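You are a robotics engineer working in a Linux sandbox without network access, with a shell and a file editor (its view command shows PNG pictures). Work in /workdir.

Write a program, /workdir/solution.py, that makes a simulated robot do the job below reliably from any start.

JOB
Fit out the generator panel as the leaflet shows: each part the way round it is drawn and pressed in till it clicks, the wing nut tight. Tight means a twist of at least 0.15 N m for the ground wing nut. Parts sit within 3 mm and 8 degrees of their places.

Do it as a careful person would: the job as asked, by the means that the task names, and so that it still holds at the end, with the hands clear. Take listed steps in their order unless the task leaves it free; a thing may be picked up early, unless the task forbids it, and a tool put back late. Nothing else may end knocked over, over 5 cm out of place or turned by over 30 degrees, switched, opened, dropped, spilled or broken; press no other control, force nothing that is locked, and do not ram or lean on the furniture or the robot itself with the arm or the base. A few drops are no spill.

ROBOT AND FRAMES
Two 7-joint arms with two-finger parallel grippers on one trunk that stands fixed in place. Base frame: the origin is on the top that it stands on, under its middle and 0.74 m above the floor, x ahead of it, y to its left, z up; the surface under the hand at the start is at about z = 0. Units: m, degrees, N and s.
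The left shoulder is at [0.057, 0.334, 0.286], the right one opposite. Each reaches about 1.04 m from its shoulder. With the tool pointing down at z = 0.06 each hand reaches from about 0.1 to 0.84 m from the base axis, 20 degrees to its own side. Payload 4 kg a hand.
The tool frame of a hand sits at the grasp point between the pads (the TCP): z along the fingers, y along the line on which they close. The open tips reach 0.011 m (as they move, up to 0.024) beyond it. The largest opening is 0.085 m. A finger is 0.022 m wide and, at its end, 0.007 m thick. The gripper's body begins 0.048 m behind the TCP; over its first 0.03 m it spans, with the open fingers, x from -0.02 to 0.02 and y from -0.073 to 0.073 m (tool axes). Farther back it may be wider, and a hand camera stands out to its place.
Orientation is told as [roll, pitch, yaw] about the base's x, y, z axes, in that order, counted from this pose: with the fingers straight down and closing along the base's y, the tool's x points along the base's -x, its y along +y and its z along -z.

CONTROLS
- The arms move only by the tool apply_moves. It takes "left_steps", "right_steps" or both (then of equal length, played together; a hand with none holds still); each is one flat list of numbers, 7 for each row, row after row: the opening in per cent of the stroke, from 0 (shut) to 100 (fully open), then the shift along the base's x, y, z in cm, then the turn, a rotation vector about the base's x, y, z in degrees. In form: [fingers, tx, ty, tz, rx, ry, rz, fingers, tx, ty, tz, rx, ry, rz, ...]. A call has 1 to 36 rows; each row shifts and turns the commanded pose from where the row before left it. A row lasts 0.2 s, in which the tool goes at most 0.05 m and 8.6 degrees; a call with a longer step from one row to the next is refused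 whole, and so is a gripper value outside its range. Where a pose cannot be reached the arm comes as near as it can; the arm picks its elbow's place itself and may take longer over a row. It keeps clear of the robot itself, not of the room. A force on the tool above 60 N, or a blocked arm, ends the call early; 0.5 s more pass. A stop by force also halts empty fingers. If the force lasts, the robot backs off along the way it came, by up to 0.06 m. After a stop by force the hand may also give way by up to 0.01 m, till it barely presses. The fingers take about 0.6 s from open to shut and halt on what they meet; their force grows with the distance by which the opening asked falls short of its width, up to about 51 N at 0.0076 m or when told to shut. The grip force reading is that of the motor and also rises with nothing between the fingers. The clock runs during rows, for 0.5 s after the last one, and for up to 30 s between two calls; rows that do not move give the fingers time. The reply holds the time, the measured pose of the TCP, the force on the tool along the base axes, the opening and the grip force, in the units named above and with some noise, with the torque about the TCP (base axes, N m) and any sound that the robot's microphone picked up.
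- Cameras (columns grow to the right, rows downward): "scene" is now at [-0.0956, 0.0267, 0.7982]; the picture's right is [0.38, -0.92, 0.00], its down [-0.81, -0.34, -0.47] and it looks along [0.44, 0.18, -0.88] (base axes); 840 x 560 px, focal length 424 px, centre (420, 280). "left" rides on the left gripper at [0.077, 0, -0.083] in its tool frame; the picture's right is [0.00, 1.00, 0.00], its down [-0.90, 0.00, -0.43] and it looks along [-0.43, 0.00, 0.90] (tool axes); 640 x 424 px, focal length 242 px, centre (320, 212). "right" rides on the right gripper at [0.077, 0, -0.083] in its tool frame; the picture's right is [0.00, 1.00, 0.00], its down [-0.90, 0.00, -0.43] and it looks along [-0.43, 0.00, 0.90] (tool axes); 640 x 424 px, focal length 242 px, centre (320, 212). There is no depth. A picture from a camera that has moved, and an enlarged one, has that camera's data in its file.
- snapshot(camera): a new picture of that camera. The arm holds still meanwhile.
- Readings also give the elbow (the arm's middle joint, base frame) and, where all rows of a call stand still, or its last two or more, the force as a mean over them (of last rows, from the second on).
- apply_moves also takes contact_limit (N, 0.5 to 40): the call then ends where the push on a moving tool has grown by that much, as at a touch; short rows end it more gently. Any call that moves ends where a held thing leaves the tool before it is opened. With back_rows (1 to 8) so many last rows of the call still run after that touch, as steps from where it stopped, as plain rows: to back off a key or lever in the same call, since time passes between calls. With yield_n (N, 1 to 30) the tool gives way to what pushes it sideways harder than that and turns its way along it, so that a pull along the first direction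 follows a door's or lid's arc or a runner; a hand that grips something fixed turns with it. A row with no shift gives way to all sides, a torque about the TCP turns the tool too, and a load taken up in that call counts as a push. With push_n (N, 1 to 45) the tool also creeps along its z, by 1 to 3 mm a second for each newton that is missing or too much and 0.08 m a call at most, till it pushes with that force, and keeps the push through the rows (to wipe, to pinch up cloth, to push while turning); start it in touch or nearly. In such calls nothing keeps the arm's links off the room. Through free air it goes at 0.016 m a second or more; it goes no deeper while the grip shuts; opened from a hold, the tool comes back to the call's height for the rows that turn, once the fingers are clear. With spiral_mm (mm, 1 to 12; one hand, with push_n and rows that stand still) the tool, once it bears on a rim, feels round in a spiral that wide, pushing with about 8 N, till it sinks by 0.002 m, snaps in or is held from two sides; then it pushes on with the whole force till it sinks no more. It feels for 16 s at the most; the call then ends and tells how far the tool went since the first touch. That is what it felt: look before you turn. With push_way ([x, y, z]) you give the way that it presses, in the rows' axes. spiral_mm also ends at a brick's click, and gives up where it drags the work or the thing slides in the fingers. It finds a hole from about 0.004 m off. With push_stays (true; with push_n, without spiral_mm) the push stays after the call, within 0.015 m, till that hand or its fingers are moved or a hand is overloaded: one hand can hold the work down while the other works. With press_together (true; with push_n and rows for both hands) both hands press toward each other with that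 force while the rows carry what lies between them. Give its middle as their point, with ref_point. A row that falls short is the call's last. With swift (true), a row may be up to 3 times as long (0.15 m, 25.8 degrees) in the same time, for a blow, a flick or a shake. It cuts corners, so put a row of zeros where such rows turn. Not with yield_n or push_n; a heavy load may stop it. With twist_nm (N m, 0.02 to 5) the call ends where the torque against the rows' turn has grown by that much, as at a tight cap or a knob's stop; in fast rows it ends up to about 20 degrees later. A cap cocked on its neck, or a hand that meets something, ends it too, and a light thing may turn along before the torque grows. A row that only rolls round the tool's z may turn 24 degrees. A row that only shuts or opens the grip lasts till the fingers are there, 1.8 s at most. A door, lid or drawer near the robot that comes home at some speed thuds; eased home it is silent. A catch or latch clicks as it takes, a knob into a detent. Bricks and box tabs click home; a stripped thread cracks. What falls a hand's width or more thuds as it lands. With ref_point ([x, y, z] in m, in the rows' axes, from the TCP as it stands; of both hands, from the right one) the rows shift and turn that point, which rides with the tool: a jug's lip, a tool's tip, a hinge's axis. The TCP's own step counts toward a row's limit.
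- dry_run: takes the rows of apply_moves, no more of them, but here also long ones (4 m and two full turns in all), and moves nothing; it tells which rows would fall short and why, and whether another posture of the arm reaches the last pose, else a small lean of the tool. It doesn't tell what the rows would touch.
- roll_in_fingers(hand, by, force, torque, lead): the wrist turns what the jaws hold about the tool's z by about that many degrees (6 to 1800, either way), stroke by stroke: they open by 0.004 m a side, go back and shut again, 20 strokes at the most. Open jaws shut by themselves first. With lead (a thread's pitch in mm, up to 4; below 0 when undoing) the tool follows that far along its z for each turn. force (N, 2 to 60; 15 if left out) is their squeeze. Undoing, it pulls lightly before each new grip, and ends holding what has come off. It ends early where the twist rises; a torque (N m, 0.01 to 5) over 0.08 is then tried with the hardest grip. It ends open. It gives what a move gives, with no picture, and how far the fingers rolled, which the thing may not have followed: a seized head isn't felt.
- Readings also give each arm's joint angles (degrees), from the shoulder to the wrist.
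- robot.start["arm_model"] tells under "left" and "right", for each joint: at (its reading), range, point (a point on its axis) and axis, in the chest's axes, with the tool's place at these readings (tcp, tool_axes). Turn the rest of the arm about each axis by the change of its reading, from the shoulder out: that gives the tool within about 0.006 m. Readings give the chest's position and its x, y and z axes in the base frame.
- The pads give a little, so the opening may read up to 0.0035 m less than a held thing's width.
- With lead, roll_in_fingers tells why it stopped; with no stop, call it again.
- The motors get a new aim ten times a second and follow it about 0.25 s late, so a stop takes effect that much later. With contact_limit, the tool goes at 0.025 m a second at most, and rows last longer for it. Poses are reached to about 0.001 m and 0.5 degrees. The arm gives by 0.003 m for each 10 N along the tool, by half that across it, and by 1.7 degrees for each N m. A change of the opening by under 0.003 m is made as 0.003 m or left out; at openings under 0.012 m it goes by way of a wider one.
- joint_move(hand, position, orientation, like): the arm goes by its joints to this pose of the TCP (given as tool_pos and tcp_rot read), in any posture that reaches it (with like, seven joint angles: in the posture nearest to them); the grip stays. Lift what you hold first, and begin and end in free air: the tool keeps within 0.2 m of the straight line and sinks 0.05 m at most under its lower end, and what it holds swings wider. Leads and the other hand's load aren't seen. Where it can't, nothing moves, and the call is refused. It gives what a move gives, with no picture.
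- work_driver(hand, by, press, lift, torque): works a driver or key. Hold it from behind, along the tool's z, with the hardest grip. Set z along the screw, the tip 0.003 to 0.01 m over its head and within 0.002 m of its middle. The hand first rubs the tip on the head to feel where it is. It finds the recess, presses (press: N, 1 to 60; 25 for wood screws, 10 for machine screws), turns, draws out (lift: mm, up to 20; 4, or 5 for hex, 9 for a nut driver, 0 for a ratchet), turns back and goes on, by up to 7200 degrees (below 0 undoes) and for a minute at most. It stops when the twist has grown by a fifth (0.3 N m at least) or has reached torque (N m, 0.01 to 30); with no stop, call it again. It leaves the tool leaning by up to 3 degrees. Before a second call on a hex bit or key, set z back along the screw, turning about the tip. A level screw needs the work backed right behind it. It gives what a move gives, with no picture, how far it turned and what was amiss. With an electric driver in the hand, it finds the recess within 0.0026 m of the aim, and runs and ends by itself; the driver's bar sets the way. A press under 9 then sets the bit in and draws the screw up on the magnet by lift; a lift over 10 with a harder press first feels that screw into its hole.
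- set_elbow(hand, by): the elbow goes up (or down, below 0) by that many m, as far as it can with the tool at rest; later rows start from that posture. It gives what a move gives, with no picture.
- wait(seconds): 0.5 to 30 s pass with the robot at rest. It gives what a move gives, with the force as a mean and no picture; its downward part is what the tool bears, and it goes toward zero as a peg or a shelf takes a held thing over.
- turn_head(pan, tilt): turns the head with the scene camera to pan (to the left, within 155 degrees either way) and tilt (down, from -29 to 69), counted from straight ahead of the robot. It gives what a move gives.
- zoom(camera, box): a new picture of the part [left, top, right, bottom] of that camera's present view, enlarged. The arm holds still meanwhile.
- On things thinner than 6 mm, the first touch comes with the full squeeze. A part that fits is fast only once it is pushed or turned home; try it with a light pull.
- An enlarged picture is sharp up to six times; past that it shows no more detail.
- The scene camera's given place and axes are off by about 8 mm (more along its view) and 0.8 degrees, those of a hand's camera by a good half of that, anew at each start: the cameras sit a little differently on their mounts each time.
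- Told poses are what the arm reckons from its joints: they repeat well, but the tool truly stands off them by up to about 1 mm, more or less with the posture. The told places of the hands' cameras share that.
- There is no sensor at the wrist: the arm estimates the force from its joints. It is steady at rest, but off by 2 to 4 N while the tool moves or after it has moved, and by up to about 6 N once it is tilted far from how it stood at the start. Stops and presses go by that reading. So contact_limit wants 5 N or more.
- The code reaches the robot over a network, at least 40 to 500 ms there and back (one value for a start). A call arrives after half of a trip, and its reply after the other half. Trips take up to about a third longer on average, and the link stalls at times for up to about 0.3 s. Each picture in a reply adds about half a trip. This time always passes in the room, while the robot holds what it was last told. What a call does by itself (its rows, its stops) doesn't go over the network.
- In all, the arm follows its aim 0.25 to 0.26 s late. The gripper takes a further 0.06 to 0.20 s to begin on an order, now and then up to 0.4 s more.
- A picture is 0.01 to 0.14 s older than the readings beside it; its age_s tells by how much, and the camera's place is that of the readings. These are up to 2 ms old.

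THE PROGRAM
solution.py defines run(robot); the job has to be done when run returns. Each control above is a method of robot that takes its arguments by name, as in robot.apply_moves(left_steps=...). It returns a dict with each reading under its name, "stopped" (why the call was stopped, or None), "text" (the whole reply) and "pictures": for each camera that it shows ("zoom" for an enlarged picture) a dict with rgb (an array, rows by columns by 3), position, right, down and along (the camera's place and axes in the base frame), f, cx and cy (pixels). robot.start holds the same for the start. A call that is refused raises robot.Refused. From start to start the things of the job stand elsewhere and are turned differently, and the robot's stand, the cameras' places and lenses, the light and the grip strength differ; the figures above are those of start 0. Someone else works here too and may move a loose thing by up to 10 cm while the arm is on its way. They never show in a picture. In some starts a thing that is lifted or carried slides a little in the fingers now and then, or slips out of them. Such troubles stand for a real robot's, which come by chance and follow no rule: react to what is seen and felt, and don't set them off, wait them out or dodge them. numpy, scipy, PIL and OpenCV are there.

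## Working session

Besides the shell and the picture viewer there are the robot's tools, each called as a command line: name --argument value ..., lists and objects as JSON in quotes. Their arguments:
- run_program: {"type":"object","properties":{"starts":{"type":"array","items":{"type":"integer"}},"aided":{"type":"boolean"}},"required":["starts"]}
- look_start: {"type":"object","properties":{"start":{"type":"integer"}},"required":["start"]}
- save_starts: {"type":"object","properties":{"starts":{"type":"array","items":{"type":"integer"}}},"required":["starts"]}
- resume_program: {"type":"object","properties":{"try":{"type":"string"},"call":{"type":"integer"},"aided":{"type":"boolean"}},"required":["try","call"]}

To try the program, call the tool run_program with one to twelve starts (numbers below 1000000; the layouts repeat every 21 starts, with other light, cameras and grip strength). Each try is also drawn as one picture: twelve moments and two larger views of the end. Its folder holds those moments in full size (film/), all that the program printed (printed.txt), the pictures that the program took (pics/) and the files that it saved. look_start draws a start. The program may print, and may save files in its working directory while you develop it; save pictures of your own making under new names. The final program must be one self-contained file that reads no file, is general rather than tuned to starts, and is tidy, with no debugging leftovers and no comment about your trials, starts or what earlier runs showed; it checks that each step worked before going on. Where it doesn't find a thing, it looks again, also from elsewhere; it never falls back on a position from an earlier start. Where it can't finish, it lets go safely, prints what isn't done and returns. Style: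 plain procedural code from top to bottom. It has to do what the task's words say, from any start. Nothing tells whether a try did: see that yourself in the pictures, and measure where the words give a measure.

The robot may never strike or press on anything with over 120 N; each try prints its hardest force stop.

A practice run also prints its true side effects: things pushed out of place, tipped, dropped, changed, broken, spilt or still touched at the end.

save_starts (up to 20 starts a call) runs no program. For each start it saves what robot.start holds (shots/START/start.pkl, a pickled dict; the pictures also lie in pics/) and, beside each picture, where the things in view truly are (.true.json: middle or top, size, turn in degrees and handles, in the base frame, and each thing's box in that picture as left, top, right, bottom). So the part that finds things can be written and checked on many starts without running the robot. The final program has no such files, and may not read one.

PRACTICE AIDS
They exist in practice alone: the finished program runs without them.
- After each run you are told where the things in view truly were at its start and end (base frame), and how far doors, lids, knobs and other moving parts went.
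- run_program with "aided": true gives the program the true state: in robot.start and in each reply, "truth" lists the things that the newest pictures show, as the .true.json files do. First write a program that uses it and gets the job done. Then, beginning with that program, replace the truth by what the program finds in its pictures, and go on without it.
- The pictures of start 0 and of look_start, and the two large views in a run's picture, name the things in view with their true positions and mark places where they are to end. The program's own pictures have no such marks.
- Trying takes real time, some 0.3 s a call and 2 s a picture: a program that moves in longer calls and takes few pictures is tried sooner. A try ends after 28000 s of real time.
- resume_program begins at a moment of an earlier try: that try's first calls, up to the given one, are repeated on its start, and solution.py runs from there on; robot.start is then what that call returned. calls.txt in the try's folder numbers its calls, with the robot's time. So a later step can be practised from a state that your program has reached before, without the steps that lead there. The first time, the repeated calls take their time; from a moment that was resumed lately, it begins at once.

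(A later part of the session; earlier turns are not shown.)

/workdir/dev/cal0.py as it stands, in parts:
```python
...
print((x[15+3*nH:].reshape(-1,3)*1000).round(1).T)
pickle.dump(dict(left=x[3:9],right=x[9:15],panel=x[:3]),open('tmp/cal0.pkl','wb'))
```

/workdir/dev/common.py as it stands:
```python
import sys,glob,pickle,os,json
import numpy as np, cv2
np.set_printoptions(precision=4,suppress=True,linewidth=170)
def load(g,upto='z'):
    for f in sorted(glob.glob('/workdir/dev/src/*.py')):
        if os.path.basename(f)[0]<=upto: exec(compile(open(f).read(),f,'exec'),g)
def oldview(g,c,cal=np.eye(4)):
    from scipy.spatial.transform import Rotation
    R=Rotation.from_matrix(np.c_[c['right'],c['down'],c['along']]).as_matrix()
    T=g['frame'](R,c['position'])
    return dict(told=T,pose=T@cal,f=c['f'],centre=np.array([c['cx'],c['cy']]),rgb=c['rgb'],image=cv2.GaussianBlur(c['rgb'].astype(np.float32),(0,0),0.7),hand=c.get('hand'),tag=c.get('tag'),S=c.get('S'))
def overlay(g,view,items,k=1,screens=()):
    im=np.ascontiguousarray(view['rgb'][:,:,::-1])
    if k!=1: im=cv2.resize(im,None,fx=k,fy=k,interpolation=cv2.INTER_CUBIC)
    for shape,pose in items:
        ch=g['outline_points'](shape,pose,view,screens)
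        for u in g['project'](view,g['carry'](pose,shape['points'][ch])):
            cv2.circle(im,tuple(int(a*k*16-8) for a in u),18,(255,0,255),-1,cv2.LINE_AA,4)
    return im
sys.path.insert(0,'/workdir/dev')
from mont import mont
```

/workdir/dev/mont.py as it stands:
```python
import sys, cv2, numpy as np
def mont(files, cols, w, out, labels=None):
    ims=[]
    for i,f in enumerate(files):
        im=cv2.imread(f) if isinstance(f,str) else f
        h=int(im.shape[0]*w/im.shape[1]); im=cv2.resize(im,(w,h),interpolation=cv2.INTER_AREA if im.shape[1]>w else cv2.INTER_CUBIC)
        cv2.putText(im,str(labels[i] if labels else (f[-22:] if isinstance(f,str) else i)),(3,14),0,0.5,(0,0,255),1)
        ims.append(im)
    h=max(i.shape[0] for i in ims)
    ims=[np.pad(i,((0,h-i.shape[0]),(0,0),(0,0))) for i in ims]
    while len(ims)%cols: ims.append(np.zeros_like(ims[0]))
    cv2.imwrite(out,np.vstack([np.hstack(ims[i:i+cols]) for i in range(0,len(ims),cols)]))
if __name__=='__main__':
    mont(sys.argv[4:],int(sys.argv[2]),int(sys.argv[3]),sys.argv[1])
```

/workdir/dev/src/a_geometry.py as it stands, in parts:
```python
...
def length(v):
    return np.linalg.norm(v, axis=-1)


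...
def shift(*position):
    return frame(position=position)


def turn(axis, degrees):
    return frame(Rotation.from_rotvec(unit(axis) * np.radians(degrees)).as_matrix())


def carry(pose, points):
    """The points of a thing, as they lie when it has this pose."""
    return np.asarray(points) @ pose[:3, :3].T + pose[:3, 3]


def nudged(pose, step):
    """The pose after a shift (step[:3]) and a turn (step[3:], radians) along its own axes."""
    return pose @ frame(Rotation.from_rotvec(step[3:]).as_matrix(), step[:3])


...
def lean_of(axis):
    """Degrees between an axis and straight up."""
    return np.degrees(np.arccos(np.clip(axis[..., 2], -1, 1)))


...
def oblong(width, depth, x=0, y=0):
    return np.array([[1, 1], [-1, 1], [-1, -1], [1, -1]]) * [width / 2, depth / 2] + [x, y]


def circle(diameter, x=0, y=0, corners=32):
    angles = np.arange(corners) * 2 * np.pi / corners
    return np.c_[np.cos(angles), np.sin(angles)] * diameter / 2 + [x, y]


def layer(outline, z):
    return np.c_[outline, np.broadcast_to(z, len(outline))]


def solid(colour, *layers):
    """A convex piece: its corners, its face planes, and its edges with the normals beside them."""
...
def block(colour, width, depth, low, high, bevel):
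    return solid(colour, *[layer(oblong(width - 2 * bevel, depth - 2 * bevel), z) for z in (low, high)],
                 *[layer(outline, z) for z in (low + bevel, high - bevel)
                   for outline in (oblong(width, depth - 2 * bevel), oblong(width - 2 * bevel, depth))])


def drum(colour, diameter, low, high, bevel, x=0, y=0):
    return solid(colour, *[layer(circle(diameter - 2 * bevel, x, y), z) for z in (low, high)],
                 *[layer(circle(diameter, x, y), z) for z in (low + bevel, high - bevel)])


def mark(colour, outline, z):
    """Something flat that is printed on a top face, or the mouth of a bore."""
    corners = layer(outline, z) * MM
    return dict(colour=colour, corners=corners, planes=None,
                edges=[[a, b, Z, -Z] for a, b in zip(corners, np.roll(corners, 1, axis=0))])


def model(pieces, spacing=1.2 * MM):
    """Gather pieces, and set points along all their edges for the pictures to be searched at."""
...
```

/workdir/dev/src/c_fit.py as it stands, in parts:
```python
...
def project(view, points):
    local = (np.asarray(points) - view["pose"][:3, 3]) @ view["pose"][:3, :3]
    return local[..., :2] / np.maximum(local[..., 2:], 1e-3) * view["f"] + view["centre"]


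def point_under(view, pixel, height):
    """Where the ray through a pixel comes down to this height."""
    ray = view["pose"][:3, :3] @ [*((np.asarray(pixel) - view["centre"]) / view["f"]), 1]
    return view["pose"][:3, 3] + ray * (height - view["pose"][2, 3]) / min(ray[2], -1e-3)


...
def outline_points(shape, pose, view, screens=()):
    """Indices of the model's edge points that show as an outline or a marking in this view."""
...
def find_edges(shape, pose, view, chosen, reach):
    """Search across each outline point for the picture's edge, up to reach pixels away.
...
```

View /workdir/tmp/a.png

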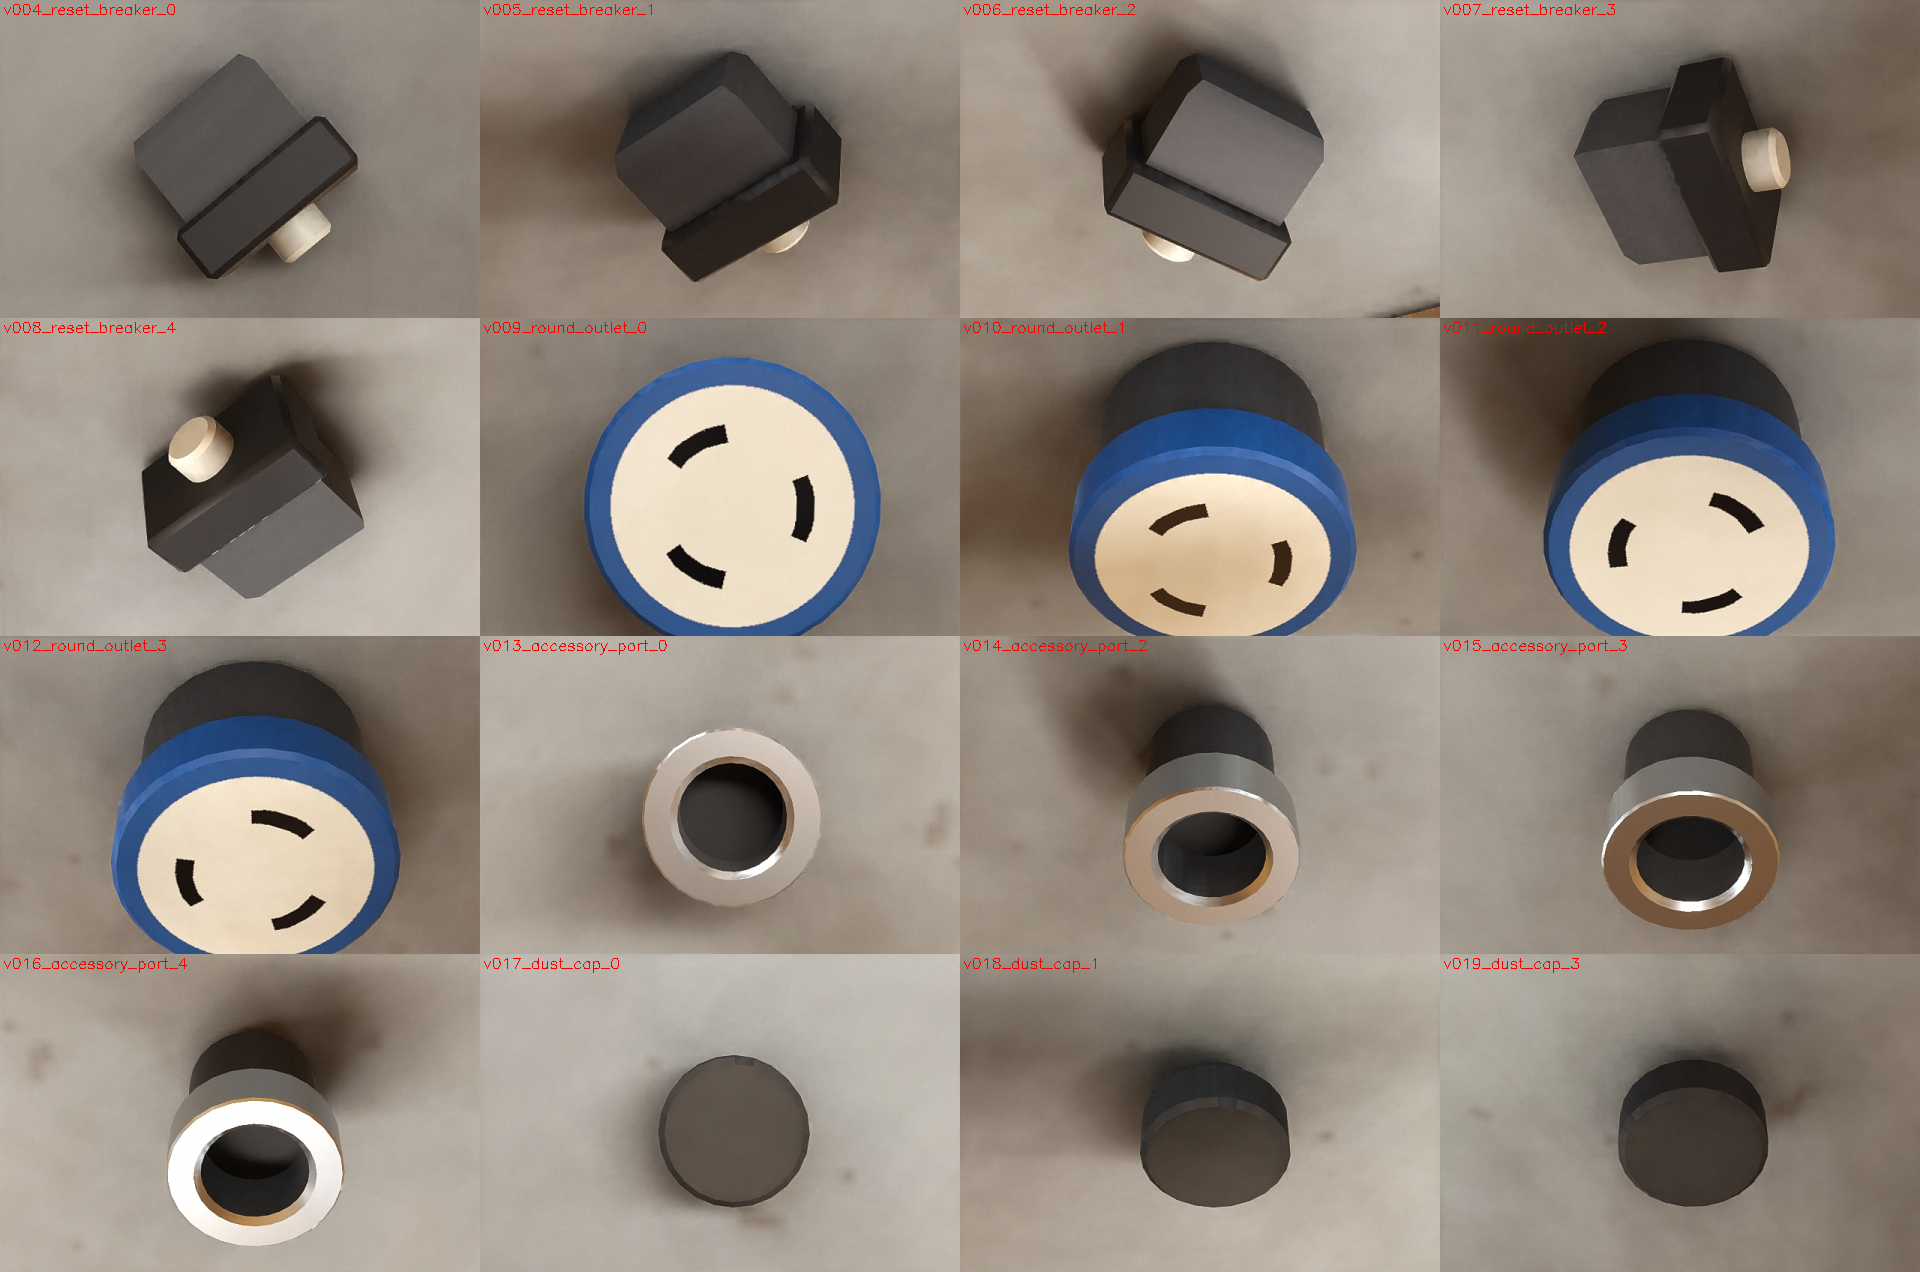

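View /workdir/tmp/b.png

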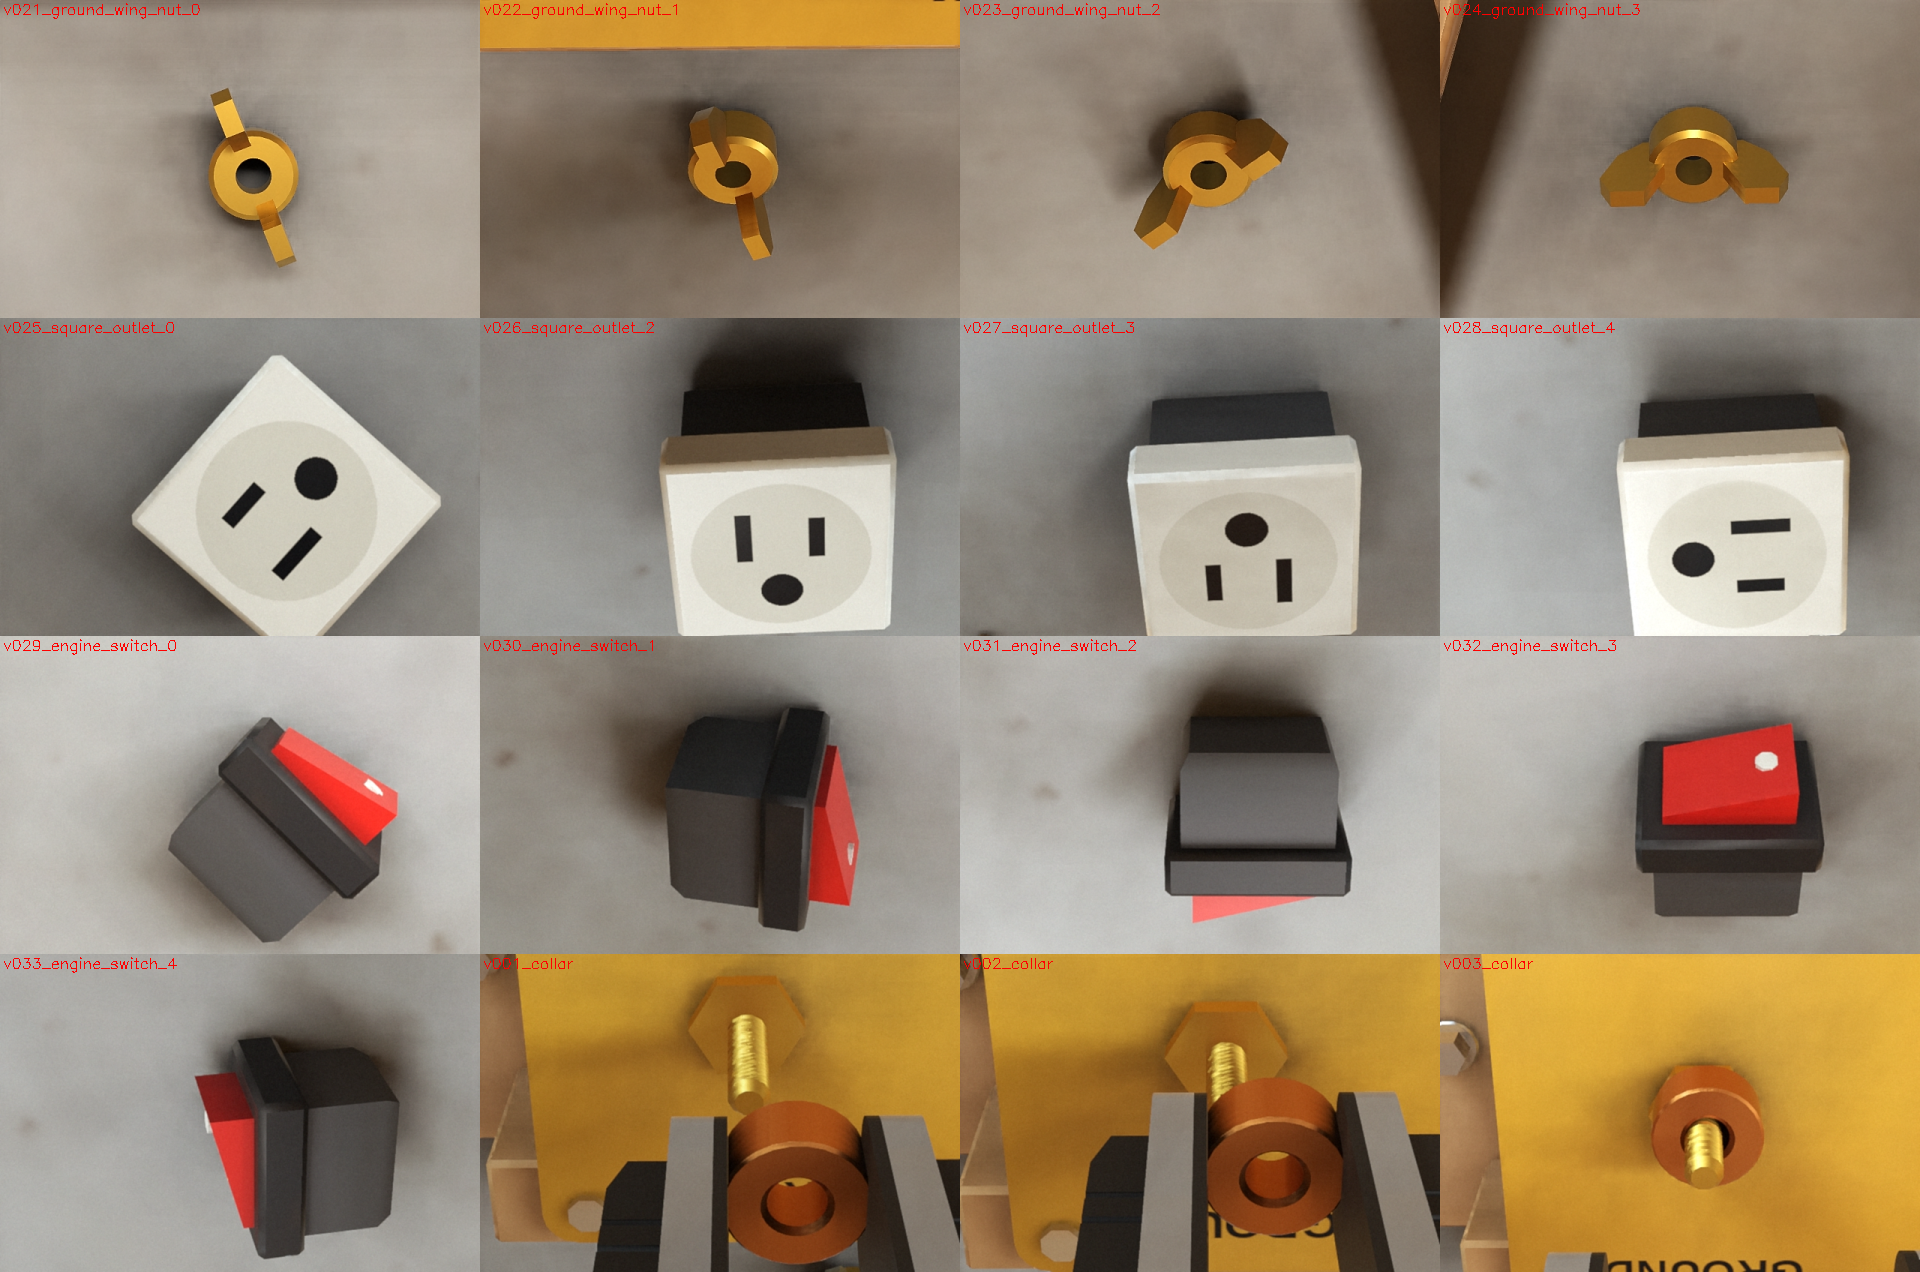

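View /workdir/tmp/c.png

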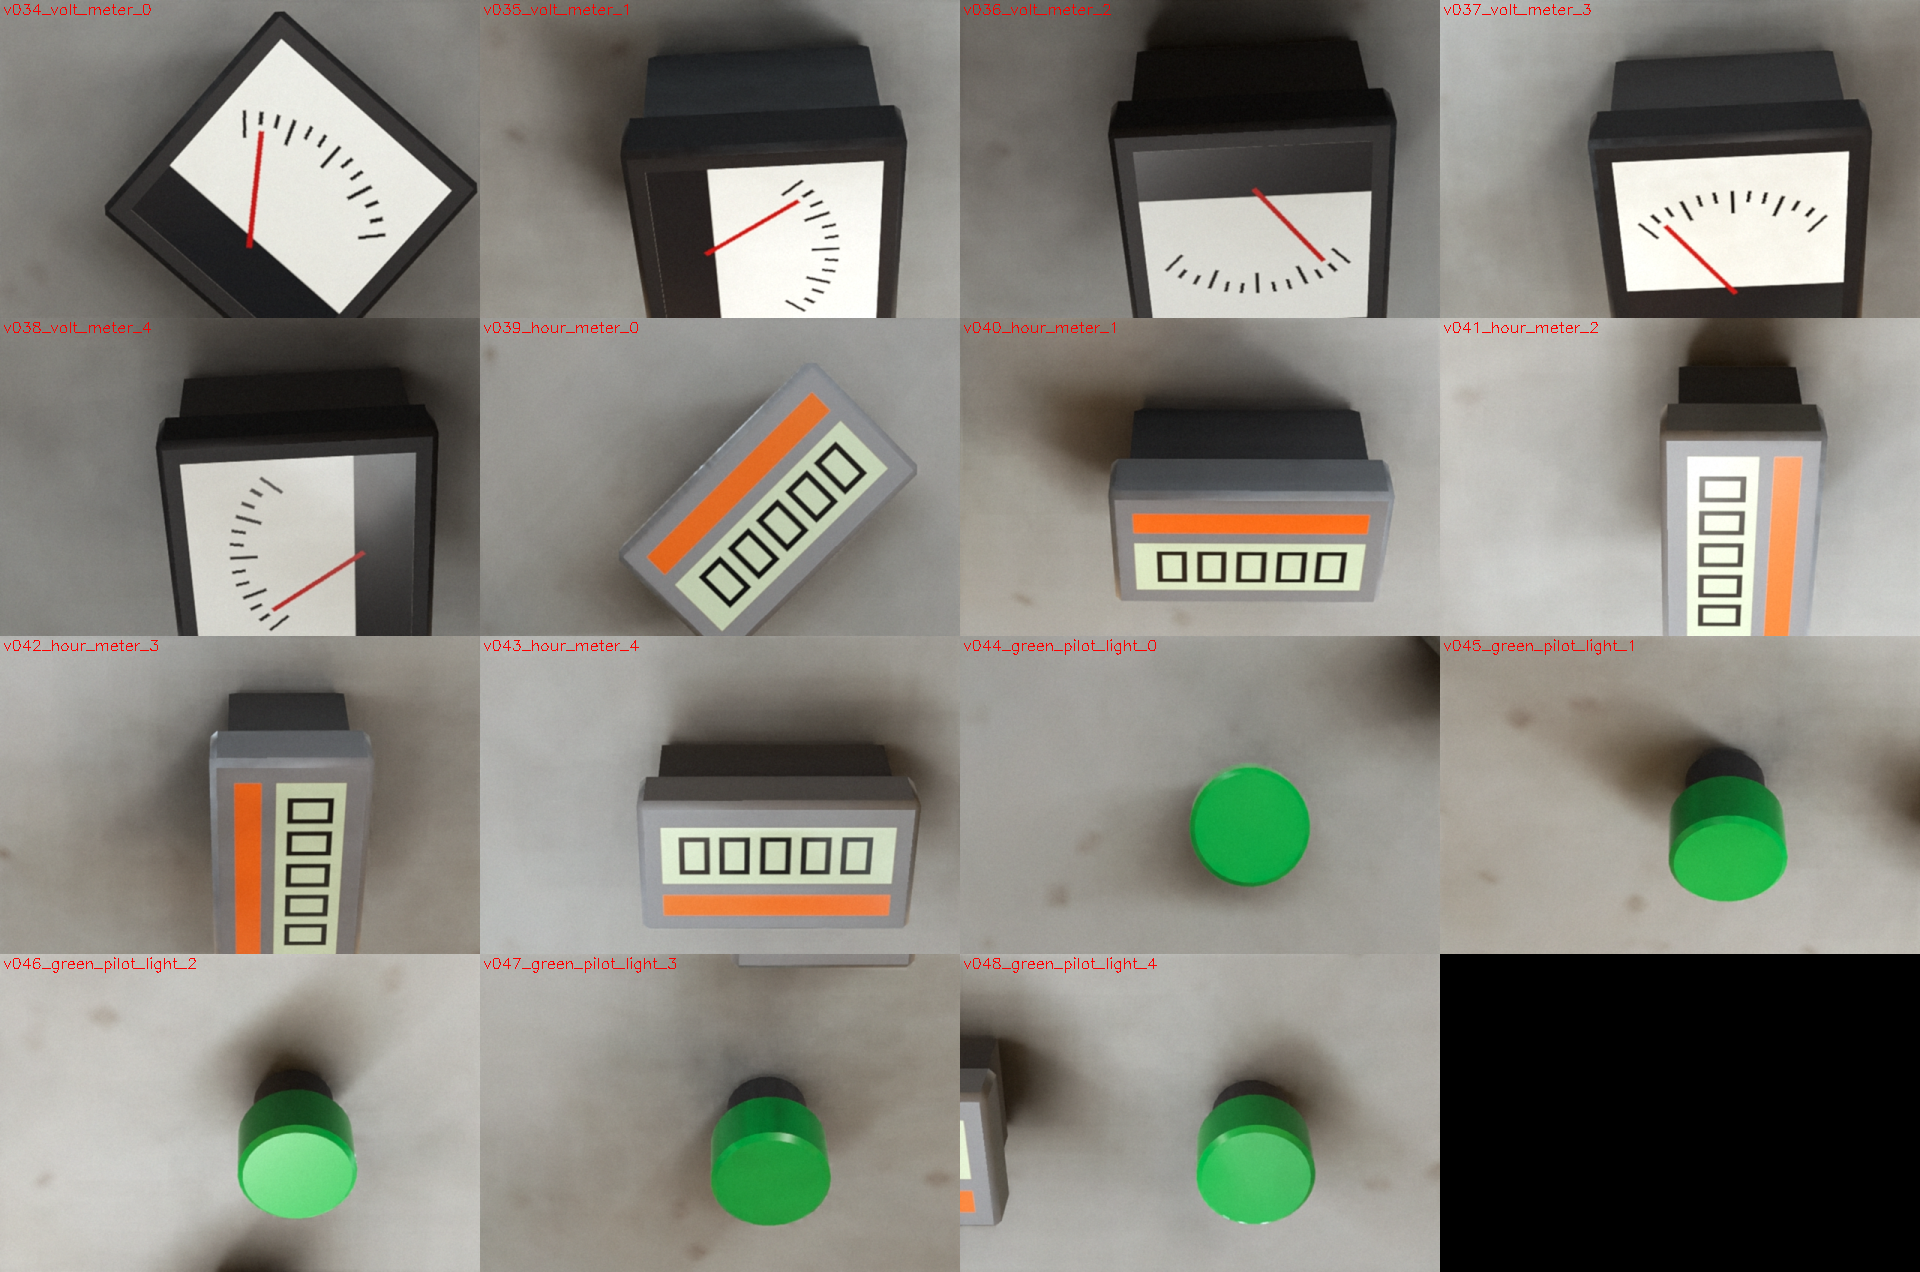

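```bash
cd /workdir; cat > dev/dims.py <<'EOF'
from common import *
from scipy.spatial import cKDTree
load(globals(),'c')
def sbody(w,d,L,ch,ax):
    cw,cd=(2*ch,0) if ax=='x' else (0,2*ch) if ax=='y' else (2*ch,2*ch)
    return solid('dark',layer(oblong(w,d),0),layer(oblong(w,d),-L+ch),layer(oblong(w-cw,d-cd),-L))
def rbody(D,L,ch): return solid('dark',layer(circle(D),0),layer(circle(D),-L+ch),layer(circle(D-2*ch),-L))
def arc(r0,r1,a,da):
    t=np.radians(a+np.linspace(-da,da,5));u=np.c_[np.cos(t),np.sin(t)]
    return np.r_[u*r1,u[::-1]*r0]
K={}
K['reset_breaker']=(dict(w=22,d=34,h=9,b=1,bw=16,bd=28,L=20,ch=2,D=10,y=2.5,H=15,b2=.8),lambda p:[block('',p['w'],p['d'],0,p['h'],p['b']),sbody(p['bw'],p['bd'],p['L'],p['ch'],'y'),drum('',p['D'],p['h']-1,p['H'],p['b2'],0,p['y'])])
K['engine_switch']=(dict(w=28,d=34,h=8,b=1,bw=22,bd=28,L=20,ch=2,rw=18,rd=24,h0=11,h1=15),lambda p:[block('',p['w'],p['d'],0,p['h'],p['b']),sbody(p['bw'],p['bd'],p['L'],p['ch'],'y'),solid('',layer(oblong(p['rw'],p['rd']),p['h']),layer(oblong(p['rw'],p['rd']),[p['h1'],p['h1'],p['h0'],p['h0']]))])
K['round_outlet']=(dict(D=50,h=12,b=1,bD=44,L=25,ch=2,wD=42,r0=11,r1=14,da=24,a=90),lambda p:[drum('',p['D'],0,p['h'],p['b']),rbody(p['bD'],p['L'],p['ch']),mark('',circle(p['wD']),p['h']+.1)]+[mark('',arc(p['r0'],p['r1'],p['a']+k*120,p['da']),p['h']+.1) for k in range(3)])
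K['accessory_port']=(dict(D=31,h=10,b=.8,bD=25,L=23,ch=2,i=21,j=19,jz=1.2),lambda p:[drum('',p['D'],0,p['h'],p['b']),rbody(p['bD'],p['L'],p['ch']),mark('',circle(p['i']),p['h'])])
K['dust_cap']=(dict(D=27,h=10,b=1,bD=18,L=8,ch=1),lambda p:[drum('',p['D'],0,p['h'],p['b']),rbody(p['bD'],p['L'],p['ch'])])
K['green_pilot_light']=(dict(D=22,h=11,b=1,bD=16,L=14,ch=2),lambda p:[drum('',p['D'],0,p['h'],p['b']),rbody(p['bD'],p['L'],p['ch'])])
K['square_outlet']=(dict(w=40,d=40,h=10,b=1,bw=34,bd=34,L=23,ch=2,sx=6.5,sy=4,sw=2.5,l0=10,l1=8,D=8,y=-7.5),lambda p:[block('',p['w'],p['d'],0,p['h'],p['b']),sbody(p['bw'],p['bd'],p['L'],p['ch'],'x'),mark('',oblong(p['sw'],p['l0'],-p['sx'],p['sy']),p['h']+.1),mark('',oblong(p['sw'],p['l1'],p['sx'],p['sy']),p['h']+.1),mark('',circle(p['D'],0,p['y']),p['h']+.1)])
K['volt_meter']=(dict(w=48,d=48,h=11,b=1,bw=42,bd=42,L=24,ch=2,dw=40,dd=29,dy=5.5),lambda p:[block('',p['w'],p['d'],0,p['h'],p['b']),sbody(p['bw'],p['bd'],p['L'],p['ch'],'x'),mark('',oblong(p['dw'],p['dd'],0,p['dy']),p['h']+.1)])
K['hour_meter']=(dict(w=50,d=28,h=10,b=1,bw=44,bd=22,L=21,ch=2,dw=42,dd=13,dy=3.5,od=4.5,oy=-7.5),lambda p:[block('',p['w'],p['d'],0,p['h'],p['b']),sbody(p['bw'],p['bd'],p['L'],p['ch'],'x'),mark('',oblong(p['dw'],p['dd'],0,p['dy']),p['h']+.1),mark('',oblong(p['dw'],p['od'],0,p['oy']),p['h']+.1)])
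def wing(p,s):
    o=[(p['x0'],p['z0']),(p['x1'],p['z1']),(p['x2'],p['z2']),(p['x3'],p['H']),(p['x4'],p['H']),(p['x0'],p['z5'])]
    return solid('',*[np.array([[s*x,y,z] for x,z in o]) for y in (-p['t']/2,p['t']/2)])
K['ground_wing_nut']=(dict(D=17,h=9,b=1,i=6.5,t=3.5,x0=5.5,z0=2,x1=14,z1=6,x2=17,z2=13,x3=15,H=17,x4=9,z5=9),lambda p:[drum('',p['D'],0,p['h'],p['b']),wing(p,1),wing(p,-1),mark('',circle(p['i']),p['h'])])
cal=pickle.load(open('tmp/cal0.pkl','rb'))
truth=json.load(open('shots/0/pics/000_scene.true.json'))['things']
for name in sys.argv[1:]:
    p,mk=K[name];p=dict(p)
    V=[oldview(globals(),c,nudged(np.eye(4),cal[c['hand']])) for c in [pickle.load(open(f,'rb')) for f in sorted(glob.glob(f'runs/007_start0/v*_{name}_*.pkl'))]]
    c0=point_under(V[0],[320,212],0.015)
    t=min([t for t in truth if t['name']==name.replace('_',' ')],key=lambda t:length(np.array(t['centre'])-c0))
    M=model(mk(p))
    cands=[shift(*t['centre'])@turn(Z,t['yaw'])@shift(*-M['middle'])] if not t['tilt'] else [shift(*t['centre'])@turn(Z,t['yaw']+a)@turn(Y,s*79)@shift(*-M['middle']) for s in(1,-1) for a in (0,180)]
    if name=='round_outlet': cands=[cands[0]@turn(Z,a) for a in (0,30,60,90)]
    res=[[fit(M,T,v,[.001]*3+[.02]*3,.002) for v in V] for T in cands]
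    k=np.argmax([sum(r[1] for r in R) for R in res]);T=cands[k];print(name,t,k)
    keys=list(p);p0=np.array([p[k] for k in keys],float);x=np.r_[p0,np.zeros(6+3*len(V))];n=len(keys)
    def build(x): return model(mk(dict(zip(keys,x[:n]))),.5*MM)
    def poses(x): 
        P=nudged(T,x[n:n+6]*[MM,MM,MM,.02,.02,.02]);return [shift(*x[n+6+3*i:][:3]*MM)@P for i in range(len(V))]
    for reach in (10,8,6,5,4,3,3,2,2,2):
        M=build(x);obs=[]
        for v,P in zip(V,poses(x)):
            ch=outline_points(M,P,v);q,nn,w=find_edges(M,P,v,ch,reach);obs.append((ch,q,nn,w))
        def resid(x,M2):
            r=[]
            for v,P,(ch,q,nn,w) in zip(V,poses(x),obs):
                if M2 is M: pts=M['points'][ch]
                else:
                    f=lambda m,i:np.c_[m['points'][i],m['first'][i]*.002+m['second'][i]*.002,m['owner'][i]]
                    j=cKDTree(f(M2,slice(None))).query(f(M,ch))[1];d=M2['points'][j]-M['points'][ch]
                    d-=M2['along'][j]*(d*M2['along'][j]).sum(1)[:,None];d[length(d)>.2*MM]=0;pts=M['points'][ch]+d
                r.append(((project(v,carry(P,pts))-q)*nn).sum(1))
            return np.concatenate(r)
        r=resid(x,M);w=np.concatenate([o[3] for o in obs])
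        J=np.array([(resid(x+.05*e,build(x+.05*e) if i<n else M)-r)/.05 for i,e in enumerate(np.eye(len(x)))]).T
        pr=np.r_[np.ones(n)/1.5,np.ones(6)/2,np.ones(3*len(V))/.2]**2;x00=np.r_[p0,np.zeros(len(x)-n)];dx=0*x
        for it in range(5):
            W=w/(1+((r+J@dx)/(reach/3))**2)**2/10
            H=J.T@(J*W[:,None])+np.diag(pr);dx=np.linalg.solve(H,-J.T@(W*r)-pr*(x-x00))
        x+=dx
    sd=np.sqrt(np.diag(np.linalg.inv(H)))
    print('  ',' '.join(f'{k}={a:.2f}({s:.1f})' for k,a,s in zip(keys,x,sd)),'med',np.median(abs(r)).round(2))
    M=build(x);P=nudged(T,x[n:n+6]*[MM,MM,MM,.02,.02,.02]);print('   lowest',carry(P,M['corners'])[:,2].min()*1000,'lean',lean_of(P[:3,2]),'offs',x[n+6:].round(1))
    M=model(mk(dict(zip(keys,x[:n]))))
    mont([overlay(globals(),v,[(M,P)]) for v,P in zip(V,poses(x))],3,640,f'tmp/d_{name}.png')
EOF
time python3 dev/dims.py reset_breaker engine_switch round_outlet accessory_port dust_cap green_pilot_light square_outlet volt_meter hour_meter ground_wing_nut
```

```text
reset_breaker {'name': 'reset breaker', 'centre': [0.32, -0.023, 0.011], 'size': [0.022, 0.034, 0.035], 'yaw': -141.0, 'tilt': 79, 'foot_top_z': [-0.003, 0.025], 'box': [512, 298, 533, 318]} 1
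   w=21.67(0.3) d=34.12(0.2) h=9.94(0.1) b=1.27(0.2) bw=14.89(0.3) bd=28.47(0.2) L=18.92(0.1) ch=1.59(0.2) D=9.81(0.3) y=0.79(0.2) H=15.97(0.1) b2=0.99(0.3) med 0.73
   lowest -0.4655481003776954 lean 78.36393589334882 offs [-0.   0.3  0.   0.1  0.1  0.1 -0.3 -0.2 -0.3  0.2 -0.2  0.2  0.1  0.  -0. ]
engine_switch {'name': 'engine switch', 'centre': [0.476, 0.718, 0.014], 'size': [0.028, 0.034, 0.035], 'yaw': -45.0, 'tilt': 79, 'foot_top_z': [-0.003, 0.031], 'box': [242, 140, 260, 158]} 2
   w=29.11(0.7) d=33.88(0.1) h=8.17(0.2) b=2.80(0.2) bw=22.14(0.2) bd=28.00(0.1) L=20.32(0.2) ch=2.36(0.2) rw=17.50(0.3) rd=24.18(0.1) h0=9.64(0.3) h1=14.31(0.2) med 0.69
   lowest -1.0594390245876086 lean 78.46078573052225 offs [-0.  -0.  -0.  -0.2  0.  -0.1 -0.2 -0.   0.1  0.2  0.2  0.   0.2 -0.2  0. ]
round_outlet {'name': 'round outlet', 'centre': [0.484, -0.103, 0.019], 'size': [0.05, 0.05, 0.037], 'yaw': -1.0, 'tilt': 0, 'foot_top_z': [0.0, 0.037], 'box': [569, 239, 597, 267]} 0
   D=49.95(0.1) h=12.38(0.1) b=1.21(0.1) bD=43.74(0.1) L=25.13(1.1) ch=1.87(1.1) wD=40.83(0.1) r0=10.86(0.0) r1=13.80(0.0) da=24.10(0.3) a=89.62(0.6) med 0.3
   lowest -0.8083141840726573 lean 0.034904295885752196 offs [-0.6  0.2  0.1  0.1  0.   0.  -0.4 -0.2 -0.3  0.9 -0.   0.2]
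accessory_port {'name': 'accessory port', 'centre': [0.367, -0.235, 0.017], 'size': [0.031, 0.031, 0.033], 'yaw': 137.0, 'tilt': 0, 'foot_top_z': [0.0, 0.033], 'box': [626, 314, 648, 333]} 0
   D=30.93(0.1) h=11.17(0.2) b=0.45(0.1) bD=24.92(0.1) L=22.69(1.1) ch=2.31(1.1) i=21.35(0.1) j=19.00(1.5) jz=1.20(1.5) med 0.57
   lowest -1.3401435429655322 lean 0.017003616119899707 offs [-0.  -0.  -0.  -0.5  0.2  0.   0.5  0.2 -0.  -0.  -0.4  0. ]
dust_cap {'name': 'dust cap', 'centre': [0.165, -0.091, 0.009], 'size': [0.027, 0.027, 0.018], 'yaw': 171.0, 'tilt': 0, 'foot_top_z': [0.0, 0.018], 'box': [527, 384, 544, 400]} 0
   D=27.11(0.1) h=9.74(1.2) b=0.72(0.6) bD=17.86(1.2) L=7.91(1.2) ch=1.09(1.2) med 0.81
   lowest -1.2864229199237507 lean 1.022683709217066 offs [-0.1 -0.1 -0.  -0.1  0.2 -0.1  0.3 -0.1  0.1 -0.   0.   0. ]
green_pilot_light {'name': 'green pilot light', 'centre': [0.368, 0.572, 0.013], 'size': [0.022, 0.022, 0.025], 'yaw': -13.0, 'tilt': 0, 'foot_top_z': [0.0, 0.025], 'box': [273, 192, 284, 205]} 0
   D=22.57(0.2) h=10.85(1.2) b=0.26(0.6) bD=15.90(0.2) L=13.81(1.1) ch=2.19(1.1) med 0.93
   lowest -0.8984399265269983 lean 0.9123567767434979 offs [-0.1  0.1 -0.  -0.  -0.1 -0.  -0.1 -0.   0.   0.1 -0.   0.   0.1  0.  -0.1]
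square_outlet {'name': 'square outlet', 'centre': [0.22, 0.541, 0.017], 'size': [0.04, 0.04, 0.033], 'yaw': -132.0, 'tilt': 0, 'foot_top_z': [0.0, 0.033], 'box': [240, 239, 264, 259]} 0
   w=40.01(0.1) d=39.99(0.1) h=11.09(0.2) b=1.10(0.2) bw=34.04(0.1) bd=33.78(0.2) L=19.73(0.3) ch=0.95(0.3) sx=6.41(0.0) sy=4.43(0.2) sw=0.01(0.1) l0=10.37(0.4) l1=8.06(0.6) D=7.56(0.1) y=-7.77(0.1) med 0.22
   lowest 2.360054062561692 lean 0.22584450262357475 offs [-0.2  0.3  0.   0.4  0.2 -0.1 -0.2 -0.1 -0.   0.  -0.4  0.1]
volt_meter {'name': 'volt meter', 'centre': [0.216, 0.73, 0.018], 'size': [0.048, 0.048, 0.035], 'yaw': 48.0, 'tilt': 0, 'foot_top_z': [0.0, 0.035]} 0
   w=47.98(0.1) d=48.00(0.1) h=11.18(0.1) b=1.23(0.2) bw=42.03(0.1) bd=41.97(0.1) L=21.39(0.2) ch=0.49(0.3) dw=40.18(0.1) dd=29.64(0.0) dy=5.25(0.0) med 0.11
   lowest 2.124962662991496 lean 0.07692786651416154 offs [-0.5  0.2  0.1  0.3  0.1  0.1 -0.3 -0.6 -0.2  0.3  0.4 -0.   0.2 -0.1  0. ]
hour_meter {'name': 'hour meter', 'centre': [0.323, 0.628, 0.016], 'size': [0.05, 0.028, 0.031], 'yaw': -46.0, 'tilt': 0, 'foot_top_z': [0.0, 0.031], 'box': [232, 194, 259, 215]} 0
   w=49.99(0.1) d=28.06(0.1) h=11.31(0.2) b=1.33(0.1) bw=44.12(0.1) bd=21.93(0.1) L=18.55(0.2) ch=1.65(0.3) dw=41.60(0.1) dd=13.44(0.1) dy=5.70(0.1) od=6.75(0.1) oy=-6.45(0.1) med 0.45
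   lowest 0.9624176706104874 lean 0.08872884107607888 offs [ 0.2  0.2  0.  -0.1 -0.  -0.1 -0.1 -0.1  0.   0.1  0.1 -0.   0.  -0.1  0.1]
ground_wing_nut {'name': 'ground wing nut', 'centre': [0.426, 0.119, 0.009], 'size': [0.034, 0.017, 0.017], 'yaw': 21.0, 'tilt': 0, 'foot_top_z': [0.0, 0.017], 'box': [469, 236, 477, 250]} 0
   D=16.87(0.1) h=9.41(0.3) b=0.96(0.2) i=6.70(0.1) t=3.42(0.1) x0=5.43(0.2) z0=2.06(1.0) x1=13.91(0.4) z1=6.15(0.7) x2=17.09(0.1) z2=13.34(0.4) x3=15.06(0.2) H=17.45(0.3) x4=9.01(0.2) z5=9.42(0.6) med 0.24
   lowest -1.4208670901626186 lean 0.08754917623610285 offs [-0.2  0.2 -0.   0.2  0.1  0.2  0.  -0.3 -0.2  0.  -0.   0. ]
real	1m5.320s
user	1m13.442s
sys	0m0.170s
```

```bash
cd /workdir; python3 -c "
import cv2,numpy as np
for o,ns in (('a',['reset_breaker','engine_switch']),('b',['hour_meter','square_outlet']),('c',['ground_wing_nut','green_pilot_light'])):
    cv2.imwrite(f'tmp/{o}.png',np.vstack([cv2.imread(f'tmp/d_{n}.png') for n in ns]))"
```

```text
(no output)
```

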